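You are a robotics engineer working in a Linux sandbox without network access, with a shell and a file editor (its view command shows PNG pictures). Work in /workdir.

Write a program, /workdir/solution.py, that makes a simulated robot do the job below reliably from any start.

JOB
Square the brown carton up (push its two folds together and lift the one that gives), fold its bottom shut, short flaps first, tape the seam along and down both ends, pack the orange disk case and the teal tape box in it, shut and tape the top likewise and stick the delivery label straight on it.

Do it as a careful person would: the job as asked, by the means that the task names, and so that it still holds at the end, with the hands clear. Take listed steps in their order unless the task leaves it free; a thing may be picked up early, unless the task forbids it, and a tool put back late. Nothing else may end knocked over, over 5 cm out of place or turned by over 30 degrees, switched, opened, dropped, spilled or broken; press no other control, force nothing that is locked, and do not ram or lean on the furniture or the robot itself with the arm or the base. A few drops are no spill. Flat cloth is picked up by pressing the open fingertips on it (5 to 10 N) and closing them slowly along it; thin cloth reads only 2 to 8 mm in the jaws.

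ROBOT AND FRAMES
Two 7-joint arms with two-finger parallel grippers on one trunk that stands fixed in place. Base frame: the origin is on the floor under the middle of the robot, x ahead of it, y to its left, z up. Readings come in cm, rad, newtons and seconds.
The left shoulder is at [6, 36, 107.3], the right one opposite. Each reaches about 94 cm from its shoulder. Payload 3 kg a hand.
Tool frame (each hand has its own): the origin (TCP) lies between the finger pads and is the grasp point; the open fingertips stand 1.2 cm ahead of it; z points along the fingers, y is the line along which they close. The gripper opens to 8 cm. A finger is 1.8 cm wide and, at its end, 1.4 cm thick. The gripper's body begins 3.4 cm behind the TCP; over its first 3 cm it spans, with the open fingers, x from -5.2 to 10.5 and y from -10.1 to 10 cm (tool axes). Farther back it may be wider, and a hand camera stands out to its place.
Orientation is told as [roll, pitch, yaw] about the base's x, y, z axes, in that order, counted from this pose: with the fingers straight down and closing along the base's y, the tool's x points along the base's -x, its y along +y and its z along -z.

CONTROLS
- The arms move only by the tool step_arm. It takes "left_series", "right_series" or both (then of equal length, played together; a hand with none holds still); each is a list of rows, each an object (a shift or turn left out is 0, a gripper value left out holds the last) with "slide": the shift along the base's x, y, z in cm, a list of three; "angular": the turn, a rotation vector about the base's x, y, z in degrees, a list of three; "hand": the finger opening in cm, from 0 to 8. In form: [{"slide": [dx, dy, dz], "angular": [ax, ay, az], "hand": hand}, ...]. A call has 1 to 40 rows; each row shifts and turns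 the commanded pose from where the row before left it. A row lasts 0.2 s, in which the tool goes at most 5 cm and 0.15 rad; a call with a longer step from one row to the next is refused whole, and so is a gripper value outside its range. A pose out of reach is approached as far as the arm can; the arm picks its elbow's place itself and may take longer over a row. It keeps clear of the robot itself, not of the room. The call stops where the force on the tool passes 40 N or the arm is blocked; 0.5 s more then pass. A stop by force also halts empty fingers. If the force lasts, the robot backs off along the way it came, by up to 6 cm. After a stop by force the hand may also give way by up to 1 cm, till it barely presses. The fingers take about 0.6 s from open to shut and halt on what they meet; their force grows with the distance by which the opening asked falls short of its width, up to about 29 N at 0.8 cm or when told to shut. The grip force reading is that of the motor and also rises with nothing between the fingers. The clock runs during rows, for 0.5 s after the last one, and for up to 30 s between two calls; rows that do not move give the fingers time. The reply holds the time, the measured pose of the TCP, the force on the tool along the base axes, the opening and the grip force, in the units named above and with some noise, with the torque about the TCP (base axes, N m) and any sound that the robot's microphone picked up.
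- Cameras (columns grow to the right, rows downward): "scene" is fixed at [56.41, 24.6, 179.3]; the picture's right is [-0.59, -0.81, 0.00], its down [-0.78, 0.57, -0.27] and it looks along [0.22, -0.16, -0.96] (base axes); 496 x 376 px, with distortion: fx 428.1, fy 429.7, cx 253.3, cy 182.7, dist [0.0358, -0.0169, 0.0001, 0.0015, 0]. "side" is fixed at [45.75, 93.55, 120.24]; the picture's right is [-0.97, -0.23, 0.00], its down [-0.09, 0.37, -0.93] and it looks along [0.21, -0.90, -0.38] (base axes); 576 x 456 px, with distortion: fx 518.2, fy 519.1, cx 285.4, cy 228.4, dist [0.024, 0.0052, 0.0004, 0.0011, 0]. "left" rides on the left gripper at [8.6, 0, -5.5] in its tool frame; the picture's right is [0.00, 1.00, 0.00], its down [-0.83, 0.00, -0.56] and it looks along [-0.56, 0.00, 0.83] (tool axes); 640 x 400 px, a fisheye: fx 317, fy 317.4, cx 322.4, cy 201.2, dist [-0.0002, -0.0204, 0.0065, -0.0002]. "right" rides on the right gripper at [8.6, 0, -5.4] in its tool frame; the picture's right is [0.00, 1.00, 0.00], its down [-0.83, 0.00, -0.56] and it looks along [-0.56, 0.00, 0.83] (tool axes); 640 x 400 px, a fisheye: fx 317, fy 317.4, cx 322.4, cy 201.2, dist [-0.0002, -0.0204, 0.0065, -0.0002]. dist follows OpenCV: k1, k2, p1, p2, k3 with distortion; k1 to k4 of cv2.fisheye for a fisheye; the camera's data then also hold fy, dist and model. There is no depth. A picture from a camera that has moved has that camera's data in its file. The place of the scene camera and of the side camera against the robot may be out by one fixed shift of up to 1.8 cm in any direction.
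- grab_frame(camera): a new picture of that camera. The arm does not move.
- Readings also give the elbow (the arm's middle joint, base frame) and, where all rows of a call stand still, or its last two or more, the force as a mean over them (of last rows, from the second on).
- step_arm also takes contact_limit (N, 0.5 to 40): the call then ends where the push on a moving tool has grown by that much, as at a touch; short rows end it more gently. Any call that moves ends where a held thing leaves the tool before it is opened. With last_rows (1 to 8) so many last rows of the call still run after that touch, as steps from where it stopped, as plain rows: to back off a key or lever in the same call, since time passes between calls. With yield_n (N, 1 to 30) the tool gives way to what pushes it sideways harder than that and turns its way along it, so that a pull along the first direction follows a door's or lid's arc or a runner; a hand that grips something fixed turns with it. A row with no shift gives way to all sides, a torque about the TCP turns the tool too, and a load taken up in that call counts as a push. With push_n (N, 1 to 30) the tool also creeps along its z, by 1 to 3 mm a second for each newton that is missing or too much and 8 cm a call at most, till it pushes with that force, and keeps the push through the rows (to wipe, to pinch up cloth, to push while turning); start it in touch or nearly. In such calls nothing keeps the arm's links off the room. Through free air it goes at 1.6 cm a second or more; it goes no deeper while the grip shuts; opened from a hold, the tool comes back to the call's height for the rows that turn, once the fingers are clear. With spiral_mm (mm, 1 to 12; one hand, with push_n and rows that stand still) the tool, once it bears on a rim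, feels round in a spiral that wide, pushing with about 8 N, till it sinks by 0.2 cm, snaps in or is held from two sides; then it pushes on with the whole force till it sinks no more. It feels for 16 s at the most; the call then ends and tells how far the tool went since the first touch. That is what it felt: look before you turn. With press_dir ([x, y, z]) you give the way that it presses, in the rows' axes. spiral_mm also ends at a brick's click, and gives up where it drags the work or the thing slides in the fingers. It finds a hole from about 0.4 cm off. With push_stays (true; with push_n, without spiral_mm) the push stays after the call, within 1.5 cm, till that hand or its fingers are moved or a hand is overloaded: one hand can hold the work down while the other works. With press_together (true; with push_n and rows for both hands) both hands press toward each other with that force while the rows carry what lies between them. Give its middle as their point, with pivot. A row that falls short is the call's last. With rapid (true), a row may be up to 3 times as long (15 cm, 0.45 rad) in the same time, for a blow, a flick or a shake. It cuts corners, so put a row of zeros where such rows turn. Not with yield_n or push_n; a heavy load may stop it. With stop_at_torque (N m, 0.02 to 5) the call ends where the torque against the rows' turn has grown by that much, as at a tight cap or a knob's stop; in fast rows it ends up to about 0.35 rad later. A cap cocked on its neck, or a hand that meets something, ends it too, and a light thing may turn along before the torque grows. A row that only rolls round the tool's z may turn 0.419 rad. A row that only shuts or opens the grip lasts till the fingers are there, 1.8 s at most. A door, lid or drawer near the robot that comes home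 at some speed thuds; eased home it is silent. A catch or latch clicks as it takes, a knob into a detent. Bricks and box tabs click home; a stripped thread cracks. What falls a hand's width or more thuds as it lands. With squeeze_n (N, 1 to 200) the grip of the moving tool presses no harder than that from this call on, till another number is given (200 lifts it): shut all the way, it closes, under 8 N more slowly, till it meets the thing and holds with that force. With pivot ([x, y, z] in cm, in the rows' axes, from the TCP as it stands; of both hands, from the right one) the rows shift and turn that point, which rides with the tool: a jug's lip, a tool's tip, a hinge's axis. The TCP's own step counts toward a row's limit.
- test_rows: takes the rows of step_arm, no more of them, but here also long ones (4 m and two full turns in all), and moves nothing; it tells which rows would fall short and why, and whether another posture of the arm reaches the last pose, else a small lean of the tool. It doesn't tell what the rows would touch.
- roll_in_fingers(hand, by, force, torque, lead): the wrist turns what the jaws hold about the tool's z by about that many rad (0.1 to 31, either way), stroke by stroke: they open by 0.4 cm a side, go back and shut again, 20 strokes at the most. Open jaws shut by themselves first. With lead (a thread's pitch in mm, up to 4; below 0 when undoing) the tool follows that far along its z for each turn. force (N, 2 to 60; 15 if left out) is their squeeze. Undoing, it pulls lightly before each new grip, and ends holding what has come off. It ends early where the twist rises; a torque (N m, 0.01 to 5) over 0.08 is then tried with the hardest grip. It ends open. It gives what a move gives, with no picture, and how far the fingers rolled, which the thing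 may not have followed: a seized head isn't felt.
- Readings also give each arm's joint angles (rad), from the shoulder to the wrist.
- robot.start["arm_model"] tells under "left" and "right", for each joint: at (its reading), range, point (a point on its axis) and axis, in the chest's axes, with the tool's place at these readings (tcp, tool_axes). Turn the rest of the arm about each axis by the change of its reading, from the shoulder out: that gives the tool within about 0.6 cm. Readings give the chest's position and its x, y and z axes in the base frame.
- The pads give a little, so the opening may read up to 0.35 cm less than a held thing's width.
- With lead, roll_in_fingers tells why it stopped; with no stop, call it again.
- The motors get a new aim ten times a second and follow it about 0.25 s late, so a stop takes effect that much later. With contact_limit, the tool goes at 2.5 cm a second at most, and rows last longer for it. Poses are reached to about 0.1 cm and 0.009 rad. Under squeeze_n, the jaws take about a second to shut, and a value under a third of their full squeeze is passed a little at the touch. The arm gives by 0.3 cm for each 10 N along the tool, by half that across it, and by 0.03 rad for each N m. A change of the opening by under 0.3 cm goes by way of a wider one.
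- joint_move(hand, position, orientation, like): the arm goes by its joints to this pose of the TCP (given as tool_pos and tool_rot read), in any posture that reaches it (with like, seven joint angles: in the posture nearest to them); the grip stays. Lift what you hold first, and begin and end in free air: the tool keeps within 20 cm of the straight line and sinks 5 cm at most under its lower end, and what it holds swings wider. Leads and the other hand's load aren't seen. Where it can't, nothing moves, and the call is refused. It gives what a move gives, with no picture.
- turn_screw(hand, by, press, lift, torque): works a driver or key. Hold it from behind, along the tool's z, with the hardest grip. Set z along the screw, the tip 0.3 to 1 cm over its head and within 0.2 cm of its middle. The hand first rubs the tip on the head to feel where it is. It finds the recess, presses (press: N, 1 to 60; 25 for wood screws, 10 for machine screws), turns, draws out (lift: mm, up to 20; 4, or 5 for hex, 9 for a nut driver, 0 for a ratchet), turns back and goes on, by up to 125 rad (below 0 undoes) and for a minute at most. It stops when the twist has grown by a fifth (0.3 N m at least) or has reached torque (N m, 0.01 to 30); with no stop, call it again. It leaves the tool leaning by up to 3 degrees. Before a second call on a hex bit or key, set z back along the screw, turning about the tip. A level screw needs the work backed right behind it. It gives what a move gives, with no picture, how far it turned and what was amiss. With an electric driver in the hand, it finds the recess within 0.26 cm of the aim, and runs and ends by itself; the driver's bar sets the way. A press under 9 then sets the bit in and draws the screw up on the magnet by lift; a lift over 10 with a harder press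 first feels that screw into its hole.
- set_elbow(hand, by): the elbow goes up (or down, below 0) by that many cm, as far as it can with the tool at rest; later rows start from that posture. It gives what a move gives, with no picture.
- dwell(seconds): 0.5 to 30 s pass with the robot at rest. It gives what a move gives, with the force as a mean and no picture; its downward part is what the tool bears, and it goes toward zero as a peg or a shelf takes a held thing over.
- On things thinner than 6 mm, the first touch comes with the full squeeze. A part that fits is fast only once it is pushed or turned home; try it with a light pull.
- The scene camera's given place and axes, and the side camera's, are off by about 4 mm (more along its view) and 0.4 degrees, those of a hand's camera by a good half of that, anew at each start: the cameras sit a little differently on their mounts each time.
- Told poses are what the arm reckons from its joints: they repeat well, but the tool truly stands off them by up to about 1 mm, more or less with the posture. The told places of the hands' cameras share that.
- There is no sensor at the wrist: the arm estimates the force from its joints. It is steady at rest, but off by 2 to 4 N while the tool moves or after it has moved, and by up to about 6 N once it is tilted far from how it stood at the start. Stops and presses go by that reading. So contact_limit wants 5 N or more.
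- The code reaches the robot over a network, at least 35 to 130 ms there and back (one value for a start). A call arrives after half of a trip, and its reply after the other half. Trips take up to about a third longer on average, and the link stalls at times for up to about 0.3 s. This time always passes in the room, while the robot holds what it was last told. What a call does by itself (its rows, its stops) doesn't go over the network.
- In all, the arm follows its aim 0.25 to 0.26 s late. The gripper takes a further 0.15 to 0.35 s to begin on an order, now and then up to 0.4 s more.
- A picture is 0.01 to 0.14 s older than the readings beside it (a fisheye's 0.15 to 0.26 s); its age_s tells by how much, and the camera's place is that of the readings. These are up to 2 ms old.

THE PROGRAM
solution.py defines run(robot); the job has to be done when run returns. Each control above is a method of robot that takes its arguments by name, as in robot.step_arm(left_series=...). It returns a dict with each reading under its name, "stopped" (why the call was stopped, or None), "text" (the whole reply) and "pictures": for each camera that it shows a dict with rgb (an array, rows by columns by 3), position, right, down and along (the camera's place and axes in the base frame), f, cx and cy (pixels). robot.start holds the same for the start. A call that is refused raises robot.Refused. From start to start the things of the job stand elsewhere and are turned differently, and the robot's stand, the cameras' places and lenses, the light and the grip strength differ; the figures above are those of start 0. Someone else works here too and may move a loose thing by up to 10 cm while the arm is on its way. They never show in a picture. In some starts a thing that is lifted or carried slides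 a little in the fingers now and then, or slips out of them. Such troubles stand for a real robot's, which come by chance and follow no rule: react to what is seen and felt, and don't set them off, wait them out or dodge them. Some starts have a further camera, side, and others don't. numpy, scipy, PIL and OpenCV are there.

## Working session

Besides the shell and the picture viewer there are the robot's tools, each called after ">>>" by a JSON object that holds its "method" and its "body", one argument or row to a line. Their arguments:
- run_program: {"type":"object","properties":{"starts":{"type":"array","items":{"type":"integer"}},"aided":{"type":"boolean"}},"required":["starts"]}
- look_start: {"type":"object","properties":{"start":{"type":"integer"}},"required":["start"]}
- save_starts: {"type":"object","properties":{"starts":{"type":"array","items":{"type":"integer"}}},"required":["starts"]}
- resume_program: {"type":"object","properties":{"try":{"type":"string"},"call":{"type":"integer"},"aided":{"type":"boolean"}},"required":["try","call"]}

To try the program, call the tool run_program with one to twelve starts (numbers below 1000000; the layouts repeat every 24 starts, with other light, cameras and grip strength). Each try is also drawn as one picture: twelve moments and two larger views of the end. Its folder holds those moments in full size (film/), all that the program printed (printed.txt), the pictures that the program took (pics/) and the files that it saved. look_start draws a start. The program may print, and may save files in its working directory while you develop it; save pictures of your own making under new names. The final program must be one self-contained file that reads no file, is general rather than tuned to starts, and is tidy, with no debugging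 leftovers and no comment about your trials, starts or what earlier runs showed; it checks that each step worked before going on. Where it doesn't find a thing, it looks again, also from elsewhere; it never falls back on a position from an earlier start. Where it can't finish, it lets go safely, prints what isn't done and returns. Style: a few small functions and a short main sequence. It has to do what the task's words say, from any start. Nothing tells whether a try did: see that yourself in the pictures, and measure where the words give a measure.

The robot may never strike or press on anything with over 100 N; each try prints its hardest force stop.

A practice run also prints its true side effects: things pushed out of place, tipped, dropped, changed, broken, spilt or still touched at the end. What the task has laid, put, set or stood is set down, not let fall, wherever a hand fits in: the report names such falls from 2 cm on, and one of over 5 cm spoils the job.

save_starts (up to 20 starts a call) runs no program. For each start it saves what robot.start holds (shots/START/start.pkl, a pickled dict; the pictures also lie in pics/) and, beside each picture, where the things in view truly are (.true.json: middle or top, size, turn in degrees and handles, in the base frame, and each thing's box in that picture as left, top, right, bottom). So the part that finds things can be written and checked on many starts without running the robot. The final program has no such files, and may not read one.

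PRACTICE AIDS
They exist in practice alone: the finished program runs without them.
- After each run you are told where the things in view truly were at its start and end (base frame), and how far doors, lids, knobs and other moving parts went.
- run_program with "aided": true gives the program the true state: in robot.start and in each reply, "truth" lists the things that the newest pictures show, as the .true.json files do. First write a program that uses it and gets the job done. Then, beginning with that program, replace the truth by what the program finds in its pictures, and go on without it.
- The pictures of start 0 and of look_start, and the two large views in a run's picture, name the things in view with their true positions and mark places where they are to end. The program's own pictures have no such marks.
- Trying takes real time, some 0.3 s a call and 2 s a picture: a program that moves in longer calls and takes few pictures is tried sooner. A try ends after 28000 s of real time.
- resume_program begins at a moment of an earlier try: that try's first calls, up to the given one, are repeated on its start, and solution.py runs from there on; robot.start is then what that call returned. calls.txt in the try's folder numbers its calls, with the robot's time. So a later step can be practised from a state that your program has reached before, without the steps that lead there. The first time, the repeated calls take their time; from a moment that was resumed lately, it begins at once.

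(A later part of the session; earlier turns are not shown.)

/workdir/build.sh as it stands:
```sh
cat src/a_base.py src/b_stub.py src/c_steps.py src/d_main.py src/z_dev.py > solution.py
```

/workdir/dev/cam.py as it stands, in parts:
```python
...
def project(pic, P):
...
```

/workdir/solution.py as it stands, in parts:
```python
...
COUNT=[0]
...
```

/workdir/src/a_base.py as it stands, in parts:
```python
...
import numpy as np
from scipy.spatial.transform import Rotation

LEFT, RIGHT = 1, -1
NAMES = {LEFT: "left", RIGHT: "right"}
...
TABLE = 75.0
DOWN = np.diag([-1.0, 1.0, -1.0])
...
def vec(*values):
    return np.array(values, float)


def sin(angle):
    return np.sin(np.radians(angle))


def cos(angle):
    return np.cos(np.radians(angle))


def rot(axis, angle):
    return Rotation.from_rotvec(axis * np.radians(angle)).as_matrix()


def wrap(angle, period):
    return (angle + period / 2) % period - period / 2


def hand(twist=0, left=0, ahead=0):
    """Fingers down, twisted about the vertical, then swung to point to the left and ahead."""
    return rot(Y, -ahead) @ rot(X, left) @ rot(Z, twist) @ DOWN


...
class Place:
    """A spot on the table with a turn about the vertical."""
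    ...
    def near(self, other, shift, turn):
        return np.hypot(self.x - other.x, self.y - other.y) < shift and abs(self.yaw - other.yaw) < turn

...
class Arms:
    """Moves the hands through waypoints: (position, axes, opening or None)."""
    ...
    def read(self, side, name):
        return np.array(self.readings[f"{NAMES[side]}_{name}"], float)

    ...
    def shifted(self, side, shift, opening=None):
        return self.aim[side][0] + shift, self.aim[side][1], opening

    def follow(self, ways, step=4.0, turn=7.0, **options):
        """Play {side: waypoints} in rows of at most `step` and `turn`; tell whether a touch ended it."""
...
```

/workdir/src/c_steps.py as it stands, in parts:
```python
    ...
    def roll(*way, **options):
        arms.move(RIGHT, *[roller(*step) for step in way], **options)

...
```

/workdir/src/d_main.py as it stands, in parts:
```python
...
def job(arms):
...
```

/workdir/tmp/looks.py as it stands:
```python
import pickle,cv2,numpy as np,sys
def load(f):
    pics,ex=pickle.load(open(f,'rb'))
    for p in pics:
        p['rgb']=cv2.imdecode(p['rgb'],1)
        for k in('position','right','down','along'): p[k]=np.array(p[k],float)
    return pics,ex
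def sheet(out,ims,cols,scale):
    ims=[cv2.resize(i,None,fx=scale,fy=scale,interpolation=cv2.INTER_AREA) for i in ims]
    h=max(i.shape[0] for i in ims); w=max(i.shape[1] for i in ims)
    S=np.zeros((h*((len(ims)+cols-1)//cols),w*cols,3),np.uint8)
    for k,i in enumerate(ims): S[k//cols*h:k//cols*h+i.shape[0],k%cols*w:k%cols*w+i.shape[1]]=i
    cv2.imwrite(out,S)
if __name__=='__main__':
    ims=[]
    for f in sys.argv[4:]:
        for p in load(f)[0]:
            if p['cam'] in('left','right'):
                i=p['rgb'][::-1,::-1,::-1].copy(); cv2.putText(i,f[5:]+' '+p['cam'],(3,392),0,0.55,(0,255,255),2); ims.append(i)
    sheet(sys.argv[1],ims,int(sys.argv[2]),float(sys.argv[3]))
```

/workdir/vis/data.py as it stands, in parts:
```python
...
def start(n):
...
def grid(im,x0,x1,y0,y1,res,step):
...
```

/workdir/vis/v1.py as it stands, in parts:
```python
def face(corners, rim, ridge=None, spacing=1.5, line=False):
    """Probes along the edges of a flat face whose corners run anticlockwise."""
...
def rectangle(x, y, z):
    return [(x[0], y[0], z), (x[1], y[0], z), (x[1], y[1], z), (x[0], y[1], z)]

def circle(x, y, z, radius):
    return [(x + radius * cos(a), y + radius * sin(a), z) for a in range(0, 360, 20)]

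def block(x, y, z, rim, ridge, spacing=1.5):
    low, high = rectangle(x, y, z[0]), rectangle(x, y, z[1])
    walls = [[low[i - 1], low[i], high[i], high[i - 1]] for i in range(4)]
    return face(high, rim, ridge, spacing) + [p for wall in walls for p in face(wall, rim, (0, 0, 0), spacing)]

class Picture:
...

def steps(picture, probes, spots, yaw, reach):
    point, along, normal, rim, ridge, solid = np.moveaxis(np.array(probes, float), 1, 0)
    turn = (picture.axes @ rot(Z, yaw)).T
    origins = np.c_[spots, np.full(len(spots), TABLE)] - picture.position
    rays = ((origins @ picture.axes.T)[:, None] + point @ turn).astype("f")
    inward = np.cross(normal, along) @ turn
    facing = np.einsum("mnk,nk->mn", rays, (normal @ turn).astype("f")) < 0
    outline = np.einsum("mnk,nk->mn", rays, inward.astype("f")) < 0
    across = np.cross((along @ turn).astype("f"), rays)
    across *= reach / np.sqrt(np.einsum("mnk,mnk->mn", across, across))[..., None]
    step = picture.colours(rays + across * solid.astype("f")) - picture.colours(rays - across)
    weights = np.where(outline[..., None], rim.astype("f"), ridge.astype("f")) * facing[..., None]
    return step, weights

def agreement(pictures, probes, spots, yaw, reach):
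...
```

```bash
cd /workdir; cat >> vis/v1.py <<'E'

def best_places(pictures, probes, centre, spans, steps_, reach):
    xs, ys, yaws = (middle + np.arange(-round(span / step), round(span / step) + 1) * step for middle, span, step in zip(vars(centre).values(), spans, steps_))
    spots = np.stack(np.meshgrid(xs, ys, indexing="ij"), -1).reshape(-1, 2)
    scores = np.array([agreement(pictures, probes, spots, yaw, reach) for yaw in yaws]).reshape(len(yaws), len(xs), len(ys))
    peaks = np.argwhere(scores == maximum_filter(scores, 3))
    peaks = sorted(peaks, key=lambda p: -scores[tuple(p)])[:6]
    return [(scores[k, i, j], Place(xs[i], ys[j], yaws[k])) for k, i, j in peaks]

def match(pictures, probes, guess, spans):
    probes = np.array(probes, float)
    unit = vec(1, 1, 60 / np.linalg.norm(probes[:, 0, :2], axis=1).max())
    found = []
    for _, place in best_places(pictures, probes[::2], guess, spans, 1.25 * unit, 1):
        for step, reach in ((0.5, 0.6), (0.2, 0.35), (0.08, 0.25)):
            score, place = best_places(pictures, probes, place, 2 * step * unit, step * unit, reach)[0]
        found.append((score, place))
    return sorted(found, key=lambda f: -f[0])

from scipy.ndimage import maximum_filter
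NONE, BRIGHT, CARD, ORANGE, TEAL, RED = np.array([(0,0,0),(1,1,1),(-8,-4,12),(8,-8,0),(-4,2,2),(3,-6,3)],float)
def line(a,b,w,spacing=1.5): return face([a,b],w,spacing=spacing,line=True)
MODELS={
'flat':face([(-12.3,-18,1.1),(12.3,-18,1.1),(12.3,3,1.1),(12.1,17.9,.55),(-12.1,17.9,.55),(-12.3,3,1.1)],CARD)
  +[p for s in (1,-1) for p in line((5*s,2.85,1.05),(12*s,2.85,1.05),-3*BRIGHT,1)+line((4.8*s,2,1.1),(4.8*s,-17,1.1),-6*BRIGHT,3)+line((4.4*s,4,1),(4.4*s,17,0.6),-6*BRIGHT,3)],
'case':block((-2.75,2.75),(-5.25,5.25),(0,3.4),ORANGE,BRIGHT)+face(rectangle((-2.35,2.35),(-2.6,2.6),3.4),(-3,0,3),spacing=1),
'teal':block((-2.8,2.8),(-4,4),(0,2.4),TEAL,BRIGHT)+face(rectangle((-2.4,2.4),(-2,2),2.4),(4,0,0),spacing=1),
'label':face(rectangle((-5.7,5.7),(-3.8,3.8),7.5),BRIGHT,spacing=1)+block((-3.3,8.3),(-6,6),(0,7.4),(-3,-3,3),NONE,3),
'gun':face(circle(8.3,2.6,5.5,3.8),RED)+block((-10.6,2.3),(-1.1,1.1),(1.6,4.2),RED,NONE),
}
E
cat > vis/m3.py <<'E'
from data import *
import time
exec(open('v1.py').read())
for n in map(int,sys.argv[1:]):
    p,P,T=start(n); pics=[Picture(p[c]) for c in('left','right')]; out=f'{n:2d}'
    for name,(g,sp) in {'flat':(Place(70,-15),(16,35,50)),'case':(Place(70,18),(22,35,90)),'teal':(Place(70,18),(22,35,90)),'label':(Place(85,15),(18,35,50)),'gun':(Place(72,-45),(22,30,35))}.items():
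        t=time.time(); F=match(pics,MODELS[name],g,sp); t=time.time()-t
        s,b=F[0]; sec=max([f[0] for f in F if not f[1].near(b,2,360)]+[0]); q=P.get(name)
        e=f'{b.x-q.x:5.2f} {b.y-q.y:5.2f} {wrap(b.yaw-q.yaw,180):5.1f}' if q else f'({b.x:.0f} {b.y:.0f} {b.yaw:.0f})'
        out+=f' |{name[0]} {e:17s} {s:.2f}/{sec:.2f} {t:.0f}s'
    print(out,flush=True)
E
cd vis; (OMP_NUM_THREADS=1 python3 m3.py $(seq 0 11) > o1.txt &  OMP_NUM_THREADS=1 python3 m3.py $(seq 12 23) > o2.txt; wait); cat o1.txt o2.txt
```

```text
 0 |f -0.27 -0.17   0.1 0.39/0.21 2s |c -0.48 -0.22   0.1 0.43/0.27 1s |t -0.58 -0.18  -0.3 0.58/0.15 1s |l -0.75 -0.12  -0.0 0.38/0.12 1s |g (75 -28 8)        0.45/0.14 1s
 1 |f  0.13 -1.20  -0.4 0.22/0.14 1s |c  0.18 -0.25  -0.9 0.51/0.12 1s |t  0.12 -0.30  -0.7 0.60/0.23 1s |l  0.62 -0.55  -0.5 0.47/0.12 1s |g -0.10 -0.83   0.0 0.47/0.22 1s
 2 |f  0.16  0.14   0.6 0.39/0.18 2s |c -0.10  0.03   0.5 0.53/0.08 1s |t -0.12 -0.02  -0.1 0.62/0.22 1s |l -0.35  0.10  -3.3 0.34/0.17 1s |g  0.05 -0.38   0.7 0.31/0.14 1s
 3 |f  0.01 -0.33   0.0 0.40/0.17 2s |c  0.08 -0.12  -0.7 0.48/0.11 1s |t  0.13 -0.28   0.5 0.61/0.15 1s |l  0.24 -0.08  -0.8 0.40/0.11 1s |g (78 -53 5)        0.38/0.17 1s
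 4 |f  0.05 -0.58   0.4 0.34/0.17 2s |c -0.09 -0.35  -0.4 0.45/0.15 1s |t -0.20 -0.38   0.1 0.59/0.16 1s |l -0.12 -0.25   0.0 0.59/0.24 1s |g -0.13 -0.37   0.8 0.34/0.18 1s
 5 |f  0.15  0.23   0.1 0.43/0.17 2s |c  0.18  0.18  -0.6 0.46/0.20 1s |t  0.15  0.15   0.0 0.60/0.21 1s |l  0.04  0.30  -1.4 0.42/0.17 1s |g -0.08 -0.35   0.9 0.37/0.17 1s
 6 |f -0.15  0.38   0.3 0.19/0.12 1s |c -0.35  0.22   0.3 0.35/0.13 1s |t -0.30 -0.07  -2.2 0.46/0.16 1s |l -0.23 -0.12   1.7 0.23/0.15 1s |g (72 -60 6)        0.21/0.10 1s
 7 |f  0.08 -0.20  -0.2 0.34/0.17 2s |c -0.20 -0.10   0.6 0.43/0.17 1s |t -0.08 -0.15   0.5 0.64/0.18 1s |l -0.16 -0.13  -0.4 0.52/0.13 1s |g  0.00 -0.55   0.1 0.41/0.14 1s
 8 |f  0.23 -0.22  -0.6 0.41/0.24 2s |c  0.15  0.04   0.8 0.39/0.28 1s |t  0.22 -0.18  -2.5 0.56/0.16 1s |l  0.34 -0.22  -0.7 0.40/0.13 1s |g  0.03 -0.71   0.3 0.49/0.16 1s
 9 |f  0.20 -0.91  -0.2 0.29/0.16 2s |c  0.10 -0.18   0.1 0.30/0.11 1s |t -0.07 -0.32  -1.5 0.62/0.13 1s |l -0.33 -0.12  -0.1 0.47/0.21 1s |g -0.20 -0.40   0.5 0.45/0.23 1s
10 |f -0.02  0.17  -0.4 0.30/0.14 2s |c -0.13 -0.10  -0.5 0.43/0.14 1s |t -0.05 -0.12   2.1 0.56/0.13 1s |l -0.10  0.05  -0.6 0.36/0.11 1s |g (68 -50 14)       0.37/0.20 1s
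11 |f -0.20  0.16  -0.4 0.35/0.15 2s |c  0.02  0.15   0.3 0.49/0.16 1s |t  0.03  0.02   0.7 0.57/0.21 1s |l -0.06 -0.03  -0.1 0.57/0.31 1s |g -0.20 -0.32   0.7 0.28/0.13 1s
12 |f  0.23  0.19   0.3 0.32/0.16 2s |c -0.07 -0.03   3.1 0.39/0.17 1s |t  0.02 -0.07  -0.5 0.59/0.16 1s |l -0.08 -0.10   0.9 0.55/0.18 1s |g (75 -44 14)       0.49/0.25 1s
13 |f (71 -1 -23)       0.33/0.19 2s |c -0.32 -0.20   0.8 0.37/0.17 1s |t -0.25  0.03  -2.2 0.43/0.12 1s |l -0.35  0.08  -0.9 0.34/0.14 1s |g (74 -33 4)        0.27/0.13 1s
14 |f  0.33 -0.34  -0.4 0.25/0.14 2s |c  0.18  0.00  -0.9 0.42/0.15 1s |t  0.14 -0.03   0.5 0.54/0.24 1s |l  0.30 -0.08  -4.0 0.37/0.13 1s |g (71 -41 3)        0.29/0.12 1s
15 |f  0.08 -0.03   0.2 0.37/0.14 2s |c -0.05 -0.18   0.3 0.55/0.14 1s |t -0.03 -0.23  -1.1 0.63/0.17 1s |l -0.20 -0.08  -0.2 0.55/0.13 1s |g (71 -40 3)        0.43/0.25 1s
16 |f  0.27 -0.22   0.1 0.31/0.20 2s |c  0.03  0.13   2.6 0.32/0.28 1s |t  0.12 -0.05  -0.5 0.51/0.13 1s |l  0.35 -0.05  -0.4 0.34/0.15 1s |g (66 -32 4)        0.36/0.17 1s
17 |f -0.32  0.11   0.5 0.31/0.15 2s |c -0.18 -0.07  -0.6 0.34/0.19 1s |t -0.30 -0.30  -1.5 0.57/0.13 1s |l -0.63 -0.29  -0.5 0.47/0.24 1s |g -0.61  0.06   0.2 0.38/0.23 1s
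18 |f  0.12  0.42   0.5 0.19/0.11 2s |c -0.17  0.35   0.7 0.50/0.21 1s |t -0.12  0.20  -0.1 0.60/0.16 1s |l -0.51  0.32  -0.9 0.32/0.09 1s |g (83 -43 3)        0.31/0.19 1s
19 |f  0.37 -0.14   0.6 0.37/0.21 2s |c  0.05 -0.27  -0.6 0.46/0.19 1s |t  0.07 -0.33  -3.1 0.58/0.22 1s |l  0.23 -0.17  -0.3 0.55/0.14 1s |g  0.03 -0.50   0.9 0.41/0.25 1s
20 |f -0.00  0.07  -0.2 0.32/0.17 2s |c -0.23  0.10   0.3 0.45/0.20 1s |t -0.15 -0.02   0.0 0.63/0.16 1s |l -0.03 -0.11   0.1 0.36/0.15 1s |g  0.04 -0.40   0.4 0.36/0.21 1s
21 |f -0.01  0.01  -0.6 0.35/0.15 2s |c  0.07 -0.03   0.4 0.44/0.13 1s |t  0.13  0.13   0.3 0.65/0.17 1s |l  0.30  0.05   0.2 0.55/0.31 1s |g -0.08 -0.74   0.0 0.48/0.17 1s
22 |f  0.11 -0.43  -0.5 0.30/0.12 1s |c  0.07 -0.15  -0.8 0.42/0.17 1s |t -0.08  0.10   0.4 0.51/0.17 1s |l  0.00 -0.10  -0.6 0.38/0.20 1s |g  0.02 -0.11   0.0 0.33/0.15 1s
23 |f -0.21  0.21   0.6 0.42/0.17 2s |c -0.15  0.15   2.7 0.42/0.17 1s |t -0.07  0.13   0.1 0.67/0.17 1s |l -0.11  0.10  -0.3 0.53/0.28 1s |g (66 -50 0)        0.30/0.11 1s
```

```bash
cd /workdir/vis; cat > m4.py <<'E'
from data import *
ims=[]
# rectify onto the tool plane x=0.9 (camera side of the fingers): rows = tool z, cols = tool y
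def toolrect(s,c,x,res=0.02):
    p=s['pictures'][c]; R=Rotation.from_euler('xyz',s[c+'_tool_rot']).as_matrix()@DOWN; o=np.array(s[c+'_tool_pos'])
    zs=np.arange(-4,2.5,res); ys=np.arange(8,-8,-res)
    Zz,Yy=np.meshgrid(zs,ys,indexing='ij'); Q=np.stack([np.full_like(Zz,x),Yy,Zz],-1)@R.T+o
    m=cam.project(p,Q).astype('f'); return cv2.remap(p['rgb'],m[...,0],m[...,1],cv2.INTER_LINEAR)
for n in (1,6,9,0,18):
    s=pickle.load(open(f'/workdir/shots/{n}/start.pkl','rb'))
    for c in('left','right'):
        p=s['pictures'][c]; R=Rotation.from_euler('xyz',s[c+'_tool_rot']).as_matrix()@DOWN
        print(n,c,np.round(R.T@(p['position']-s[c+'_tool_pos']),2),np.round(R.T@p['along'],3),p['f'],p['cx'],p['cy'],s[c+'_opening'])
        im=toolrect(s,c,0.9)[...,::-1].copy()
        for y in (4,-4): cv2.line(im,(int((8-y)/.02),0),(int((8-y)/.02),400),(0,255,0),1)
        cv2.line(im,(0,int(5.2/.02)),(800,int(5.2/.02)),(0,255,0),1)
        ims.append(im)
looks.sheet('../tmp/a.png',ims,2,0.8)
print(hasattr(cv2,'SIFT_create'),cv2.__version__)
E
python3 m4.py
```

```text
1 left [ 8.53 -0.04 -5.49] [-0.563 -0.001  0.827] 317.0 322.4 201.2 8.0
1 right [ 8.51  0.02 -5.52] [-0.563  0.     0.827] 317.0 322.4 201.2 8.0
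6 left [ 8.5   0.01 -5.51] [-0.562  0.     0.827] 317.0 322.4 201.2 7.99
6 right [ 8.6   0.07 -5.54] [-0.562 -0.     0.827] 317.0 322.4 201.2 7.99
9 left [ 8.53 -0.06 -5.53] [-0.562 -0.     0.827] 317.0 322.4 201.2 7.99
9 right [ 8.53  0.06 -5.53] [-0.563 -0.001  0.827] 317.0 322.4 201.2 7.99
0 left [ 8.62 -0.05 -5.49] [-0.562  0.     0.827] 317.0 322.4 201.2 8.02
0 right [ 8.53 -0.04 -5.55] [-0.563 -0.     0.827] 317.0 322.4 201.2 8.02
18 left [ 8.52  0.01 -5.47] [-0.563  0.001  0.826] 317.0 322.4 201.2 8.0
18 right [ 8.58  0.04 -5.5 ] [-0.563  0.001  0.826] 317.0 322.4 201.2 8.0
True 4.12.0
```

View /workdir/tmp/a.png

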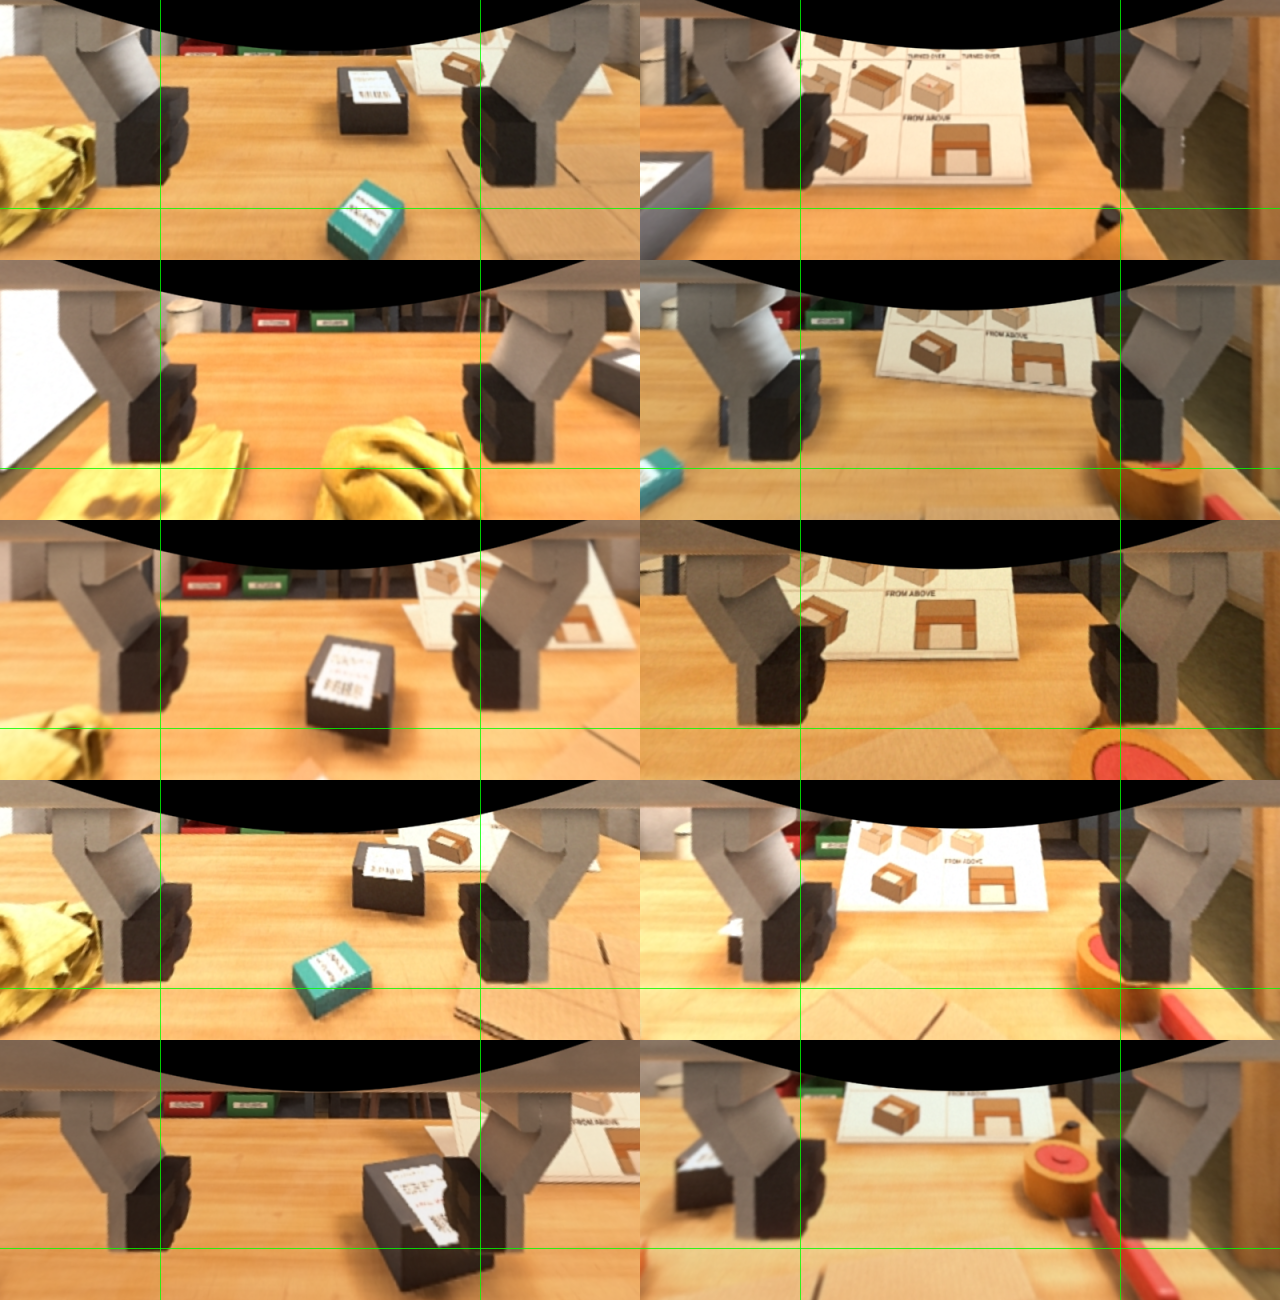

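```bash
cd /workdir/vis; python3 - <<'E'
s=open('v1.py').read()
s=s.replace('''def steps(picture, probes, spots, yaw, reach):''','''def steps(picture, probes, origins, axes, reach):''')
s=s.replace('''(picture.axes @ rot(Z, yaw)).T''','''(picture.axes @ axes).T''')
s=s.replace('''    origins = np.c_[spots, np.full(len(spots), TABLE)] - picture.position
    rays = ((origins @''','''    rays = (((origins - picture.position) @''')
s=s.replace('''spots = np.stack(np.meshgrid(xs, ys, indexing="ij"), -1).reshape(-1, 2)''','''spots = np.stack(np.meshgrid(xs, ys, TABLE, indexing="ij"), -1).reshape(-1, 3)''')
s=s.replace('agreement(pictures, probes, spots, yaw, reach) for yaw','agreement(pictures, probes, spots, rot(Z, yaw), reach) for yaw')
s+='''
def edge(a,b,normal,w,spacing=0.3):
    a,b=np.array(a,float),np.array(b,float); n=int(np.ceil(np.linalg.norm(b-a)/spacing))
    return [[a+(b-a)*(k+.5)/n,(b-a)/np.linalg.norm(b-a),normal,w,w,[1,1,1]] for k in range(n)]
FINGERS=[]
for lo,hi in ((4,5),(-5,-4)):
    FINGERS+=face([(0.9,lo,-0.4),(0.9,hi,-0.4),(0.9,hi,1.2),(0.9,lo,1.2)],-BRIGHT,spacing=0.25)
def seat(picture,tcp,axes):
    best=np.zeros(3); G=np.stack(np.meshgrid(*[np.arange(-5,6)]*3),-1).reshape(-1,3)
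    for step,reach in ((0.15,0.2),(0.04,0.1),(0.015,0.06)):
        shifts=best+step*G; sc=agreement([picture],FINGERS,tcp+shifts@axes.T,axes,reach); best=shifts[np.argmax(sc)]
    return best,sc.max()
'''
open('v1.py','w').write(s)
E
cat > m5.py <<'E'
from data import *
exec(open('v1.py').read())
np.set_printoptions(precision=2,suppress=True,linewidth=200)
def toolrect(p,R,o,x,res=0.0125):
    zs=np.arange(-3,2,res); ys=np.arange(7.5,-7.5,-res)
    Zz,Yy=np.meshgrid(zs,ys,indexing='ij'); Q=np.stack([np.full_like(Zz,x),Yy,Zz],-1)@R.T+o
    m=cam.project(p,Q).astype('f'); return cv2.remap(p['rgb'],m[...,0],m[...,1],cv2.INTER_LINEAR)
D=[];ims=[]
for n in range(24):
    s=pickle.load(open(f'/workdir/shots/{n}/start.pkl','rb'))
    for c in('left','right'):
        p=s['pictures'][c]; R=Rotation.from_euler('xyz',s[c+'_tool_rot']).as_matrix()@DOWN; o=np.array(s[c+'_tool_pos'])
        d,sc=seat(Picture(p),o,R); D.append([*d,sc]); ims.append(toolrect(p,R,o+R@d,0.9))
D=np.array(D); print(D.reshape(24,8)); print(D.mean(0),D.std(0))
cv2.imwrite('../tmp/a.png',np.vstack([grid((255*(np.median(ims,0)/255)**0.6)[::-1],-3,2,-7.5,7.5,0.0125,0.5),(255*(np.mean(ims,0)/255)**0.6)[::-1,:,::-1]]))
E
python3 m5.py
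```

```text
[[ 0.14 -0.13 -0.26  0.43  0.18 -0.16 -0.3   0.46]
 [ 0.35 -0.13 -0.82  0.45  0.02 -0.08 -0.47  0.46]
 [ 0.04  0.16 -0.22  0.45 -0.23  0.03 -0.28  0.45]
 [-0.08  0.04 -0.22  0.42  0.08 -0.22 -0.32  0.42]
 [-0.06 -0.18 -0.21  0.44 -0.08  0.04 -0.09  0.43]
 [-0.39  0.12  0.12  0.43 -0.06 -0.1  -0.28  0.46]
 [ 0.12 -0.28 -0.23  0.46  0.27  0.11 -0.41  0.46]
 [ 0.09 -0.04 -0.35  0.44 -0.07 -0.06 -0.37  0.41]
 [-0.26 -0.23 -0.14  0.45  0.03 -0.01 -0.53  0.45]
 [ 0.04  0.01 -0.51  0.39  0.06  0.07 -0.14  0.43]
 [-0.26  0.    0.01  0.44 -0.2   0.06 -0.12  0.46]
 [-0.12 -0.12 -0.17  0.43 -0.23 -0.11 -0.16  0.46]
 [-0.07 -0.16 -0.07  0.45 -0.28 -0.03 -0.23  0.44]
 [-0.03 -0.08 -0.2   0.43 -0.28 -0.19 -0.1   0.41]
 [-0.22 -0.14 -0.09  0.44 -0.03  0.17 -0.49  0.47]
 [ 0.06 -0.14 -0.04  0.42 -0.45 -0.08 -0.16  0.44]
 [-0.19  0.07 -0.27  0.42 -0.18  0.41 -0.14  0.44]
 [ 0.06 -0.11  0.01  0.45 -0.3   0.07  0.11  0.45]
 [-0.37  0.1   0.4   0.41  0.3  -0.05 -0.49  0.42]
 [-0.17 -0.08 -0.43  0.43 -0.36 -0.09 -0.04  0.47]
 [ 0.23  0.01 -0.42  0.46 -0.04  0.1  -0.16  0.45]
 [-0.1   0.   -0.33  0.44  0.07 -0.26 -0.41  0.44]
 [-0.06 -0.11 -0.32  0.41 -0.19  0.36 -0.26  0.45]
 [ 0.04  0.11 -0.39  0.45 -0.01 -0.03 -0.09  0.45]]
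[-0.07 -0.03 -0.23  0.44] [0.18 0.14 0.2  0.02][ WARN:0@6.432] global loadsave.cpp:1063 imwrite_ Unsupported depth image for selected encoder is fallbacked to CV_8U.
```

View /workdir/tmp/a.png

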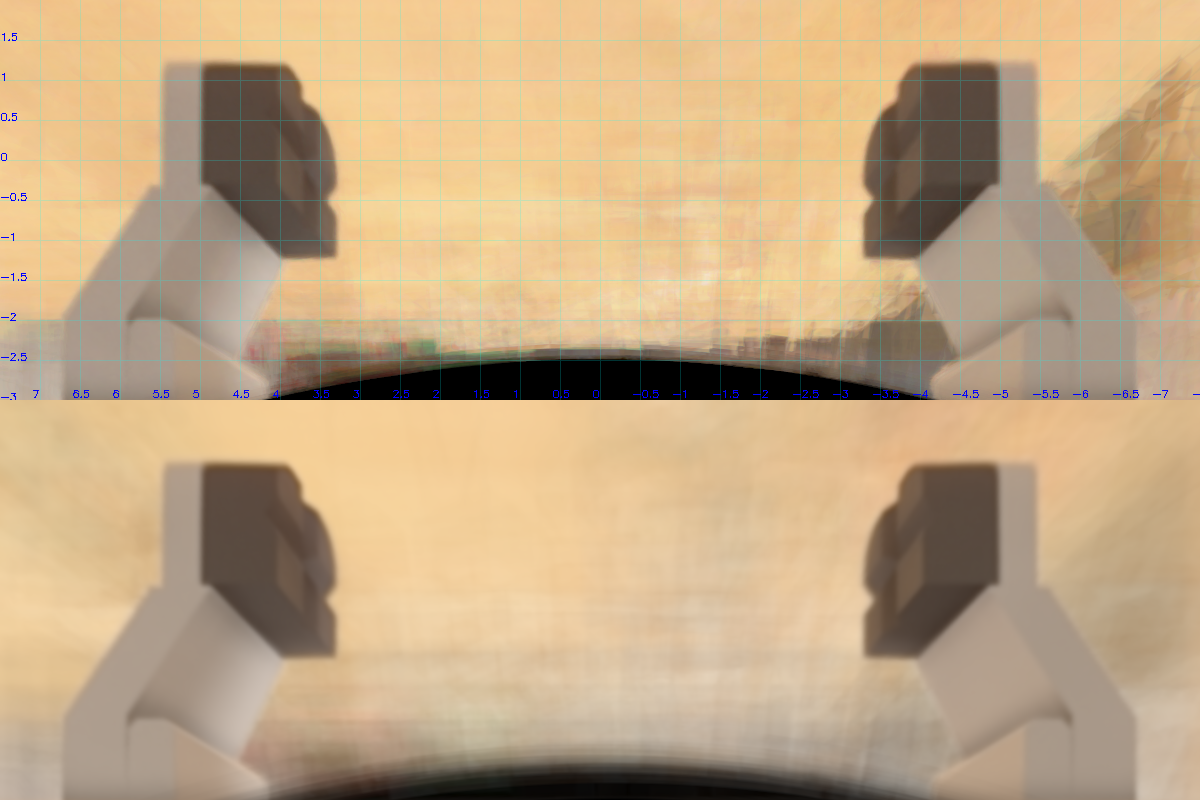

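```bash
cd /workdir/vis; cat > m6.py <<'E'
from data import *
exec(open('v1.py').read())
np.set_printoptions(precision=2,suppress=True,linewidth=200)
E={}
for n in range(24):
    s=pickle.load(open(f'/workdir/shots/{n}/start.pkl','rb')); _,P,T=start(n)
    for c,names in(('left',('case','teal','label')),('right',('flat','gun'))):
        p=s['pictures'][c]; R=Rotation.from_euler('xyz',s[c+'_tool_rot']).as_matrix()@DOWN; o=np.array(s[c+'_tool_pos'])
        pic=Picture(p); d,sc=seat(pic,o,R); d=d-[-.07,-.0,-.23]
        for k in (0,1):
            if k: pic.position=pic.position-R@d
            for name in names:
                if name not in P: continue
                q=P[name]; b=match([pic],MODELS[name],q,(1,1,2))[0][1]
                E.setdefault((name,k),[]).append([b.x-q.x,b.y-q.y,b.yaw-q.yaw])
for k in sorted(E): print(k,np.mean(E[k],0),np.std(E[k],0),np.abs(E[k]-np.mean(E[k],0)).max(0))
print(np.array(E['flat',1]).T)
E
python3 m6.py
```

```text
('case', 0) [-0.05 -0.07 -0.13] [0.17 0.21 1.42] [0.32 0.4  4.32]
('case', 1) [-0.02 -0.03  0.05] [0.11 0.16 1.67] [0.25 0.34 4.51]
('flat', 0) [0.02 0.15 0.05] [0.22 0.2  0.38] [0.48 0.45 0.61]
('flat', 1) [0.   0.14 0.03] [0.13 0.12 0.36] [0.38 0.26 0.59]
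('gun', 0) [-0.06 -0.43  0.42] [0.14 0.26 0.47] [0.24 0.55 0.8 ]
('gun', 1) [-0.09 -0.42  0.45] [0.11 0.13 0.46] [0.21 0.3  0.83]
('label', 0) [-0.01 -0.1  -0.49] [0.46 0.29 0.8 ] [1.34 0.78 2.08]
('label', 1) [ 0.   -0.07 -0.5 ] [0.25 0.18 0.86] [0.63 0.59 2.08]
('teal', 0) [-0.04 -0.14 -0.57] [0.27 0.22 2.47] [0.59 0.53 8.27]
('teal', 1) [-0.02 -0.07 -0.52] [0.17 0.15 2.49] [0.4  0.38 8.33]
[[-0.08  0.08  0.    0.08 -0.28  0.08  0.12  0.    0.   -0.2  -0.12  0.    0.    0.38 -0.12 -0.12  0.    0.    0.2   0.12  0.    0.   -0.12]
 [ 0.08  0.08  0.08 -0.12  0.    0.12  0.22  0.08  0.    0.08  0.3   0.3   0.3   0.2   0.08  0.12  0.38  0.28  0.12  0.08  0.08  0.12  0.3 ]
 [ 0.22  0.    0.56 -0.22  0.56  0.11  0.5  -0.22 -0.45 -0.34 -0.34 -0.22  0.34 -0.45  0.22  0.11  0.11  0.11  0.56  0.   -0.56 -0.45  0.56]]
```

```bash
cd /workdir; mv src/b_stub.py dev/b_stub.py; sed -i 's/b_stub/b_see/' build.sh; sed -i 's/^from scipy.spatial.transform import Rotation/from scipy.ndimage import maximum_filter\nfrom scipy.spatial.transform import Rotation/' src/a_base.py
cat > src/b_see.py <<'E'


# ---------------------------------------------------------------- what things look like

# How the logarithms of red, green and blue change across an edge, going into a thing.
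PLAIN, BRIGHT, CARD, ORANGE, TEAL, RED = vec((0, 0, 0), (1, 1, 1), (-8, -4, 12), (8, -8, 0), (-4, 2, 2), (3, -6, 3))


def face(corners, outline, ridge=None, spacing=1.5):
    """Probes along the edges of a face (corners anticlockwise), or along a thin line (two corners).

    An edge has the contrast `ridge` where the next face is in view too, and `outline` where it is not.
    """
    corners, solid = vec(*corners), len(corners) > 2
    normal = np.cross(corners[1] - corners[0], corners[2] - corners[1]) if solid else Z
    probes = []
    for a, b in zip(corners, np.roll(corners, -1, 0)):
        count = int(np.ceil(np.linalg.norm(b - a) / spacing))
        probes += [(a + (b - a) * (k + 0.5) / count, b - a, normal, outline, outline if ridge is None else ridge,
                    [solid] * 3) for k in range(count)]
    return probes


def rectangle(x, y, z):
    """Corners of a level rectangle; x and y are each a range or a half width."""
    (x0, x1), (y0, y1) = (span if np.ndim(span) else (-span, span) for span in (x, y))
    return [(x0, y0, z), (x1, y0, z), (x1, y1, z), (x0, y1, z)]


def block(x, y, bottom, top, outline, ridge=PLAIN, spacing=1.5):
    low, high = rectangle(x, y, bottom), rectangle(x, y, top)
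    walls = (face([low[k - 1], low[k], high[k], high[k - 1]], outline, PLAIN, spacing) for k in range(4))
    return sum(walls, face(high, outline, ridge, spacing))


def flat_carton():
    probes = face([(-12.3, -18, 1.1), (12.3, -18, 1.1), (12.3, 3, 1.1), (12.1, 17.9, 0.55), (-12.1, 17.9, 0.55),
                   (-12.3, 3, 1.1)], CARD)
    for end in (1, -1):
        probes += face([(5 * end, 2.7, 1.05), (12 * end, 2.7, 1.05)], -3 * BRIGHT, spacing=1)
        probes += face([(4.8 * end, 2, 1.1), (4.8 * end, -17, 1.1)], -6 * BRIGHT, spacing=3)
        probes += face([(4.4 * end, 4, 1), (4.4 * end, 17, 0.6)], -6 * BRIGHT, spacing=3)
    return probes


@dataclass(eq=False)
class Thing:
    name: str
    height: float
    probes: list


FLAT = Thing("carton", 1.1, flat_carton())
TUBE = Thing("carton", 15.7, block(12.4, 10.85, 0, 15.7, CARD))
TALL = Thing("carton", 24.8, block(10.85, 7.85, 0, 24.8, CARD))
SHUT_TALL = Thing("carton", 17.4, block(10.85, 7.85, 0, 17.4, CARD))
OPEN = Thing("carton", 9.8, block(10.85, 7.85, 0, 9.8, CARD))
SHUT = Thing("carton", 10.0, block(10.85, 7.85, 0, 10, CARD))
CASE = Thing("orange disk case", 3.4,
             block(2.75, 5.25, 0, 3.4, ORANGE, BRIGHT) + face(rectangle(2.35, 2.6, 3.4), (-3, 0, 3), spacing=1))
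TAPE_BOX = Thing("teal tape box", 2.4,
                 block(2.8, 4, 0, 2.4, TEAL, BRIGHT) + face(rectangle(2.4, 2, 2.4), (4, 0, 0), spacing=1))
LABEL = Thing("delivery label", 7.5,
              block((-3.3, 8.3), 6, 0, 7.4, (-3, -3, 3), spacing=3) + face(rectangle(5.7, 3.8, 7.5), BRIGHT, spacing=1))
GUN = Thing("tape gun", 5.8, block((-10.6, 2.3), 1.1, 1.6, 4.2, RED)
            + face([(8.3 + 3.8 * cos(a), 2.6 + 3.8 * sin(a), 5.5) for a in range(0, 360, 20)], RED))
FINGER_PADS = [probe for y in (4, -5) for probe in
               face([(0.83, y, -0.63), (0.83, y + 1, -0.63), (0.83, y + 1, 0.97), (0.83, y, 0.97)], -BRIGHT, None, 0.25)]


# ---------------------------------------------------------------- seeing

def lattice(*axes):
    return np.stack(np.meshgrid(*axes, indexing="ij"), -1)


def dot(a, b):
    return np.einsum("...k,...k->...", a, b)


class Picture:
    """A hand camera's picture. The open fingers in it tell how the camera sits on its mount."""

    def __init__(self, arms, side):
        self.data = arms.call("grab_frame", camera=NAMES[side])["pictures"][NAMES[side]]
        self.position = vec(*self.data["position"])
        self.axes = vec(self.data["right"], self.data["down"], self.data["along"])
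        self.logs = cv2.GaussianBlur(np.log(self.data["rgb"].astype("f") + 20), (0, 0), 0.7)
        tcp, axes, _ = arms.measured(side)
        seen = tcp
        for step, reach in ((0.15, 0.2), (0.04, 0.1), (0.015, 0.06)):
            origins = seen + step * lattice(*[range(-5, 6)] * 3).reshape(-1, 3)
            scores = agreement([self], vec(*FINGER_PADS), origins, axes, reach)
            seen = origins[np.argmax(scores)]
        if scores.max() > 0.3:
            self.position += tcp - seen

    def colours(self, rays):
        """The logarithms of the colours seen along rays that are told in the camera's axes."""
        x, y, z = np.moveaxis(rays, -1, 0)
        radius = np.hypot(x, y) + 1e-6
        angle = np.arctan2(radius, z)
        scale = angle * np.polyval(np.float32([*self.data["dist"][::-1], 1]), angle * angle) / radius
        column, line = self.data["cx"] + self.data["f"] * x * scale, self.data["cy"] + self.data["fy"] * y * scale
        return cv2.remap(self.logs, column.astype("f"), line.astype("f"), cv2.INTER_LINEAR, None, cv2.BORDER_REPLICATE)


def agreement(pictures, probes, origins, axes, reach):
    """How well (-1 to 1) the pictures show the probes' edges, to within `reach`, for each origin."""
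    point, along, normal, outline, ridge, solid = np.moveaxis(probes.astype("f"), 1, 0)
    total = count = 0
    for picture in pictures:
        turn = (picture.axes @ axes).T.astype("f")
        rays = ((origins - picture.position) @ picture.axes.T).astype("f")[:, None] + point @ turn
        on_outline = dot(rays, np.cross(normal, along) @ turn) < 0
        contrast = np.where(on_outline[..., None], outline, ridge) * (dot(rays, normal @ turn) < 0)[..., None]
        across = np.cross(along @ turn, rays)
        across *= reach / np.sqrt(dot(across, across))[..., None]
        value = dot(picture.colours(rays + across * solid) - picture.colours(rays - across), contrast)
        total += (value / (1 + abs(value))).sum(1)
        count += contrast.any(2).sum(1)
    return total / count


def best_places(pictures, probes, middle, spans, steps, reach):
    """The best few (score, place) on a grid of x, y and yaw."""
    xs, ys, yaws = (value + step * np.arange(-round(span / step), round(span / step) + 1)
                    for value, span, step in zip(vars(middle).values(), spans, steps))
    origins = lattice(xs, ys, TABLE).reshape(-1, 3)
    scores = vec(*[agreement(pictures, probes, origins, rot(Z, yaw), reach) for yaw in yaws])
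    scores = scores.reshape(len(yaws), len(xs), len(ys))
    peaks = sorted(np.argwhere(scores == maximum_filter(scores, 3)), key=lambda peak: -scores[tuple(peak)])
    return [(scores[k, i, j], Place(xs[i], ys[j], yaws[k])) for k, i, j in peaks[:6]]


def match(pictures, thing, guess, spans):
    """The (score, place) that fits the pictures best within `spans` of x, y and yaw from the guess."""
    probes, found = vec(*thing.probes), []
    unit = vec(1, 1, 60 / np.linalg.norm(probes[:, 0, :2], axis=1).max())
    for _, place in best_places(pictures, probes[::2], guess, spans, 1.2 * unit, 1):
        for step, count, reach in ((0.4, 4, 0.5), (0.17, 2, 0.3), (0.06, 2, 0.25)):
            score, place = best_places(pictures, probes, place, count * step * unit, step * unit, reach)[0]
        found.append((score, place))
    return max(found, key=lambda result: result[0])


def table_edge(picture):
    """The x at which the dark floor gives way to the bright table."""
    xs = np.arange(44, 64, 0.2)
    points = lattice(xs, np.arange(40), TABLE)[:, :, 0]
    red = np.median(picture.colours((points - picture.position) @ picture.axes.T)[..., 0], 1)
    return xs[2 + np.argmax(red[4:] - red[:-4])]


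def take_pictures(arms, spot, *views):
    """Look at a spot with one hand or both; a view is (side, twist, height)."""
    ways = {}
    for side, twist, height in views:
        pose = Place(spot.x, spot.y, twist).pose(vec(3 - 0.6 * height, 0, height), hand(0, 0, 8), 8)
        ways[side] = [arms.shifted(side, Z * np.clip(pose[0][2] - arms.aim[side][0][2], 0, 8)), pose]
    arms.follow(ways)
    arms.call("dwell", seconds=0.5)
    return [Picture(arms, side) for side in ways]


def look(arms, thing, spot):
    if thing.name == "carton":
        return take_pictures(arms, spot, (LEFT, -54, 34), (RIGHT, 54, 34))
    if thing is GUN:
        spot = Place(*spot.point(vec(4, 1, 0))[:2])
        return take_pictures(arms, spot, (RIGHT, 50, 24)) + take_pictures(arms, spot, (RIGHT, 0, 20))
    return take_pictures(arms, spot, (LEFT, -20, 28) if thing is LABEL else (LEFT, 0, 22))


def find(arms, thing, guess):
    return match(look(arms, thing, guess), thing, guess, (12, 12, 30))[1]


def survey(arms):
    arms.follow({side: [Place(46, 27 * side - 4).pose(Z * 38, hand(0, 0, 8), 8)] for side in NAMES})
    arms.call("dwell", seconds=0.5)
    pictures = [Picture(arms, side) for side in NAMES]
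    flat, gun, label, *items = (match(pictures, thing, Place(75, -5), (25, 60, turn))[1] for thing, turn in
                                ((FLAT, 60), (GUN, 45), (LABEL, 60), (CASE, 90), (TAPE_BOX, 90)))
    return table_edge(pictures[0]), flat, gun, label, dict(zip((CASE, TAPE_BOX), items))
E
cat > src/z_dev.py <<'E'


# ================================================================ DEV
import pickle, sys, traceback
KEY={id(v):k for k,v in list(globals().items()) if isinstance(v,Thing)}
L_,W_,TH=21.0,15.0,0.35
def tdict(t):
    t=t or []
    if isinstance(t,dict): t=t.get('things',t)
    return {x['name']:x for x in t}
def fit_truth(T,th0):
    th=None
    for k,sg in (('left',0),('right',0),('back',1)):
        t=T.get(f'brown carton {k} wall')
        if t: th=180-t['now'] if sg else t['now']
    known=th is not None
    if th is None: th=th0
    d=vec(cos(th),0,sin(th)); m=vec(sin(th),0,-cos(th))
    P={'front':(vec(0,0,0),-Z,L_),'right':(vec(L_/2,0,0)+d*W_/2,m,W_),'back':(d*W_,Z,L_),'left':(vec(-L_/2,0,0)+d*W_/2,-m,W_)}; a=[];bb=[];fl={}
    if 'brown carton' in T: a.append(vec(0,0,-TH/2)); bb.append(T['brown carton']['centre'])
    for k,(c,m,wd) in P.items():
        t=T.get(f'brown carton {k} wall')
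        if t: a.append(c+m*TH/2); bb.append(t['centre'])
        for e,sg in (('bottom',-1),('top',1)):
            t=T.get(f'brown carton {k} {e} flap')
            if t:
                hp=c+m*TH/2+Y*sg*(4.8 if wd==L_ else 4.4); fl[k,e]=t['now']
                a+= [hp,hp+3.8*(Y*sg*cos(t['now'])-m*sin(t['now']))]; bb+=[t['pivot'],t['centre']]
    a=np.array(a);bb=np.array(bb,float); assert len(a)>=4
    R=Rotation.align_vectors(bb-bb.mean(0),a-a.mean(0))[0].as_matrix()
    return bb.mean(0)-R@a.mean(0)+R@(P['back'][0]/2),R,th if known else np.nan,fl
TRUTH={}; SHOTS=[]; COUNT=[0]
def from_truth(T,thing,guess):
    t=T.get('red tape gun' if thing is GUN else thing.name)
    if thing.name=='carton':
        mid,C,th,fl=fit_truth(T,2 if thing is FLAT else 90); yaw=np.degrees(np.arctan2(C[1,0],C[0,0]))
        if thing in (FLAT,TUBE): yaw=np.degrees(np.arctan2(C[1,1],C[0,1]))
        yaw=guess.yaw+wrap(yaw-guess.yaw,180)
        note=f"z {mid[2]-75:.2f} th {th:.1f} "+' '.join(f"{k[0].replace('back','K')[0]}{k[1][0]}={v:.0f}" for k,v in sorted(fl.items(),key=lambda q:q[0][::-1]) if abs(v)>1.5)
        return Place(mid[0],mid[1],yaw),note
    x,y,z=t['centre']; note=f"z {z-75:.1f}"
    if thing is GUN: return Place(*Place(x,y,t['yaw']).point(vec(-4.6,-1.3,0))[:2],t['yaw']),note
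    if thing is LABEL: return Place(x,y,t['yaw']+90),note
    return Place(x,y,guess.yaw+wrap(t['yaw']-guess.yaw,180)),note
def fmt(p): return f'{p.x:.1f} {p.y:.1f} {p.yaw:.0f}'
_init=Picture.__init__
def init(s,arms,side):
    _init(s,arms,side); s.T=tdict(arms.readings.get('truth')); s.cam=NAMES[side]; s.arms=arms; s.tool=arms.measured(side)
Picture.__init__=init
_match=match
USE_TRUTH=(TUBE,TALL,SHUT_TALL,OPEN,SHUT)
def match(pics,thing,guess,spans):
    score,place=_match(pics,thing,guess,spans); T={}; arms=pics[0].arms; true=None; note=''
    for p in pics: T.update(p.T)
    if T:
        if thing.name=='carton': T.update(tdict(arms.call('grab_frame',camera='scene').get('truth')))
        try: true,note=from_truth(T,thing,guess if thing in USE_TRUTH else place)
        except Exception: note='no truth'
    lab=T.get('delivery label')
    if thing is SHUT and lab: note+=f" label {lab['centre']} {lab['yaw']}"
    if thing is OPEN: note+=' '+' '.join(str(T[t.name]['centre']) for t in (CASE,TAPE_BOX) if t.name in T)
    err=f"e {place.x-true.x:.2f} {place.y-true.y:.2f} {place.yaw-true.yaw:.1f}" if true else ''
    COUNT[0]+=1
    print(f"{COUNT[0]} #{CALLS[0]} {KEY.get(id(thing))} {fmt(place)} s{score:.2f} {err} {note}",flush=True)
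    pickle.dump(([{**p.data,'position':p.position,'told':p.data['position'],'cam':p.cam,'tool':p.tool,'rgb':cv2.imencode('.png',p.data['rgb'])[1]} for p in pics],
        dict(T=T,guess=vars(guess),true=true and vars(true),found=vars(place),score=score,note=note)),open(f"look{COUNT[0]:02d}_{KEY.get(id(thing))}.pkl",'wb'))
    if thing in USE_TRUTH: return 1,true or guess
    return score,place
CALLS=[0]; LOG=open('moves.txt','w')
_call=Arms.call
def call(s,name,**k):
    r=_call(s,name,**k); CALLS[0]+=1
    if name!='grab_frame':
        f=sys._getframe(1)
        while f.f_code.co_name in('follow','move','both','grip','roll'): f=f.f_back
        L=s.readings
        print(f"#{CALLS[0]} {f.f_code.co_name}:{f.f_lineno} t{L['time_s']}",*[f"| {h[0]} p{L[h+'_tool_pos']} F{L[h+'_contact_force']} o{L[h+'_opening']}".replace(', ',' ') for h in ('left','right')],r.get('heard') or '',(r['stopped'] or '')[:110],file=LOG,flush=True)
        if r['stopped'] and 'as much as was asked' not in r['stopped']: print('   STOP',f.f_code.co_name,f.f_lineno,r['stopped'][:150])
    return r
Arms.call=call
def run(robot):
    arms=Arms(robot)
    try: job(arms); print('DONE',arms.heard.split())
    except Failed as e:
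        print('FAILED',e,[f'{f.name}:{f.lineno}' for f in traceback.extract_tb(sys.exc_info()[2])][1:],arms.readings['left_joint angles'],arms.readings['right_joint angles'])
E
sh build.sh; cat > vis/t0.py <<'E'
import sys,os,time; sys.path+=['/workdir/dev','/workdir/tmp']; os.chdir('/workdir/tmp')
import looks
exec(open('/workdir/src/a_base.py').read()+open('/workdir/src/b_see.py').read())
class A:
    def __init__(s,p): s.p=p
    def call(s,*a,**k): return {'pictures':{'left':s.p,'right':s.p}}
    def measured(s,side): return s.p['tool']
for n in (1,6,7):
    ps,ex=looks.load(f'/workdir/runs/027_start{n}/look01_survey.pkl'); t=time.time(); pics=[Picture(A(p),1) for p in ps[:2]]; print(time.time()-t,table_edge(pics[0]),[(p.position-p.data['position']).round(2) for p in pics])
    for thing, turn in ((FLAT, 60), (GUN, 45), (LABEL, 60), (CASE, 90), (TAPE_BOX, 90)):
        t=time.time(); s,p=match(pics, thing, Place(75, -5), (25, 60, turn)); print(thing.name,round(s,2),np.round([*vars(p).values()],2),round(time.time()-t,1))
E
python3 vis/t0.py
```

```text
0.0917823314666748 52.000000000000114 [array([ 0.55,  0.18, -0.58]), array([ 0.06,  0.11, -0.2 ])]
carton 0.32 [70.6  -1.11 -0.64] 6.4
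tape gun 0.59 [ 70.66 -30.66   2.22] 2.0
delivery label 0.58 [89.8  27.11  0.  ] 2.4
orange disk case 0.48 [57.8  31.97 22.58] 1.8
teal tape box 0.6 [69.74 31.   48.42] 1.3
0.06923079490661621 52.000000000000114 [array([0.19, 0.25, 0.06]), array([ 0.31, -0.14, -0.16])]
carton 0.27 [ 63.8  -33.46   0.17] 6.4
tape gun 0.45 [ 71.8  -59.91   6.33] 1.8
delivery label 0.45 [89.57 -5.29 20.39] 2.3
orange disk case 0.46 [63.51 -2.37 26.63] 1.8
teal tape box 0.6 [77.91  3.97 62.55] 1.2
0.07397866249084473 56.80000000000018 [array([ 0.16, -0.02, -0.1 ]), array([-0.09,  0.08, -0.02])]
carton 0.33 [ 73.46 -10.31 -11.55] 5.7
tape gun 0.54 [ 82.09 -34.31   0.58] 2.0
delivery label 0.51 [92.09 28.37  8.67] 2.2
orange disk case 0.35 [80.03 36.2  30.07] 1.8
teal tape box 0.57 [ 67.46  19.29 -76.56] 1.3
```

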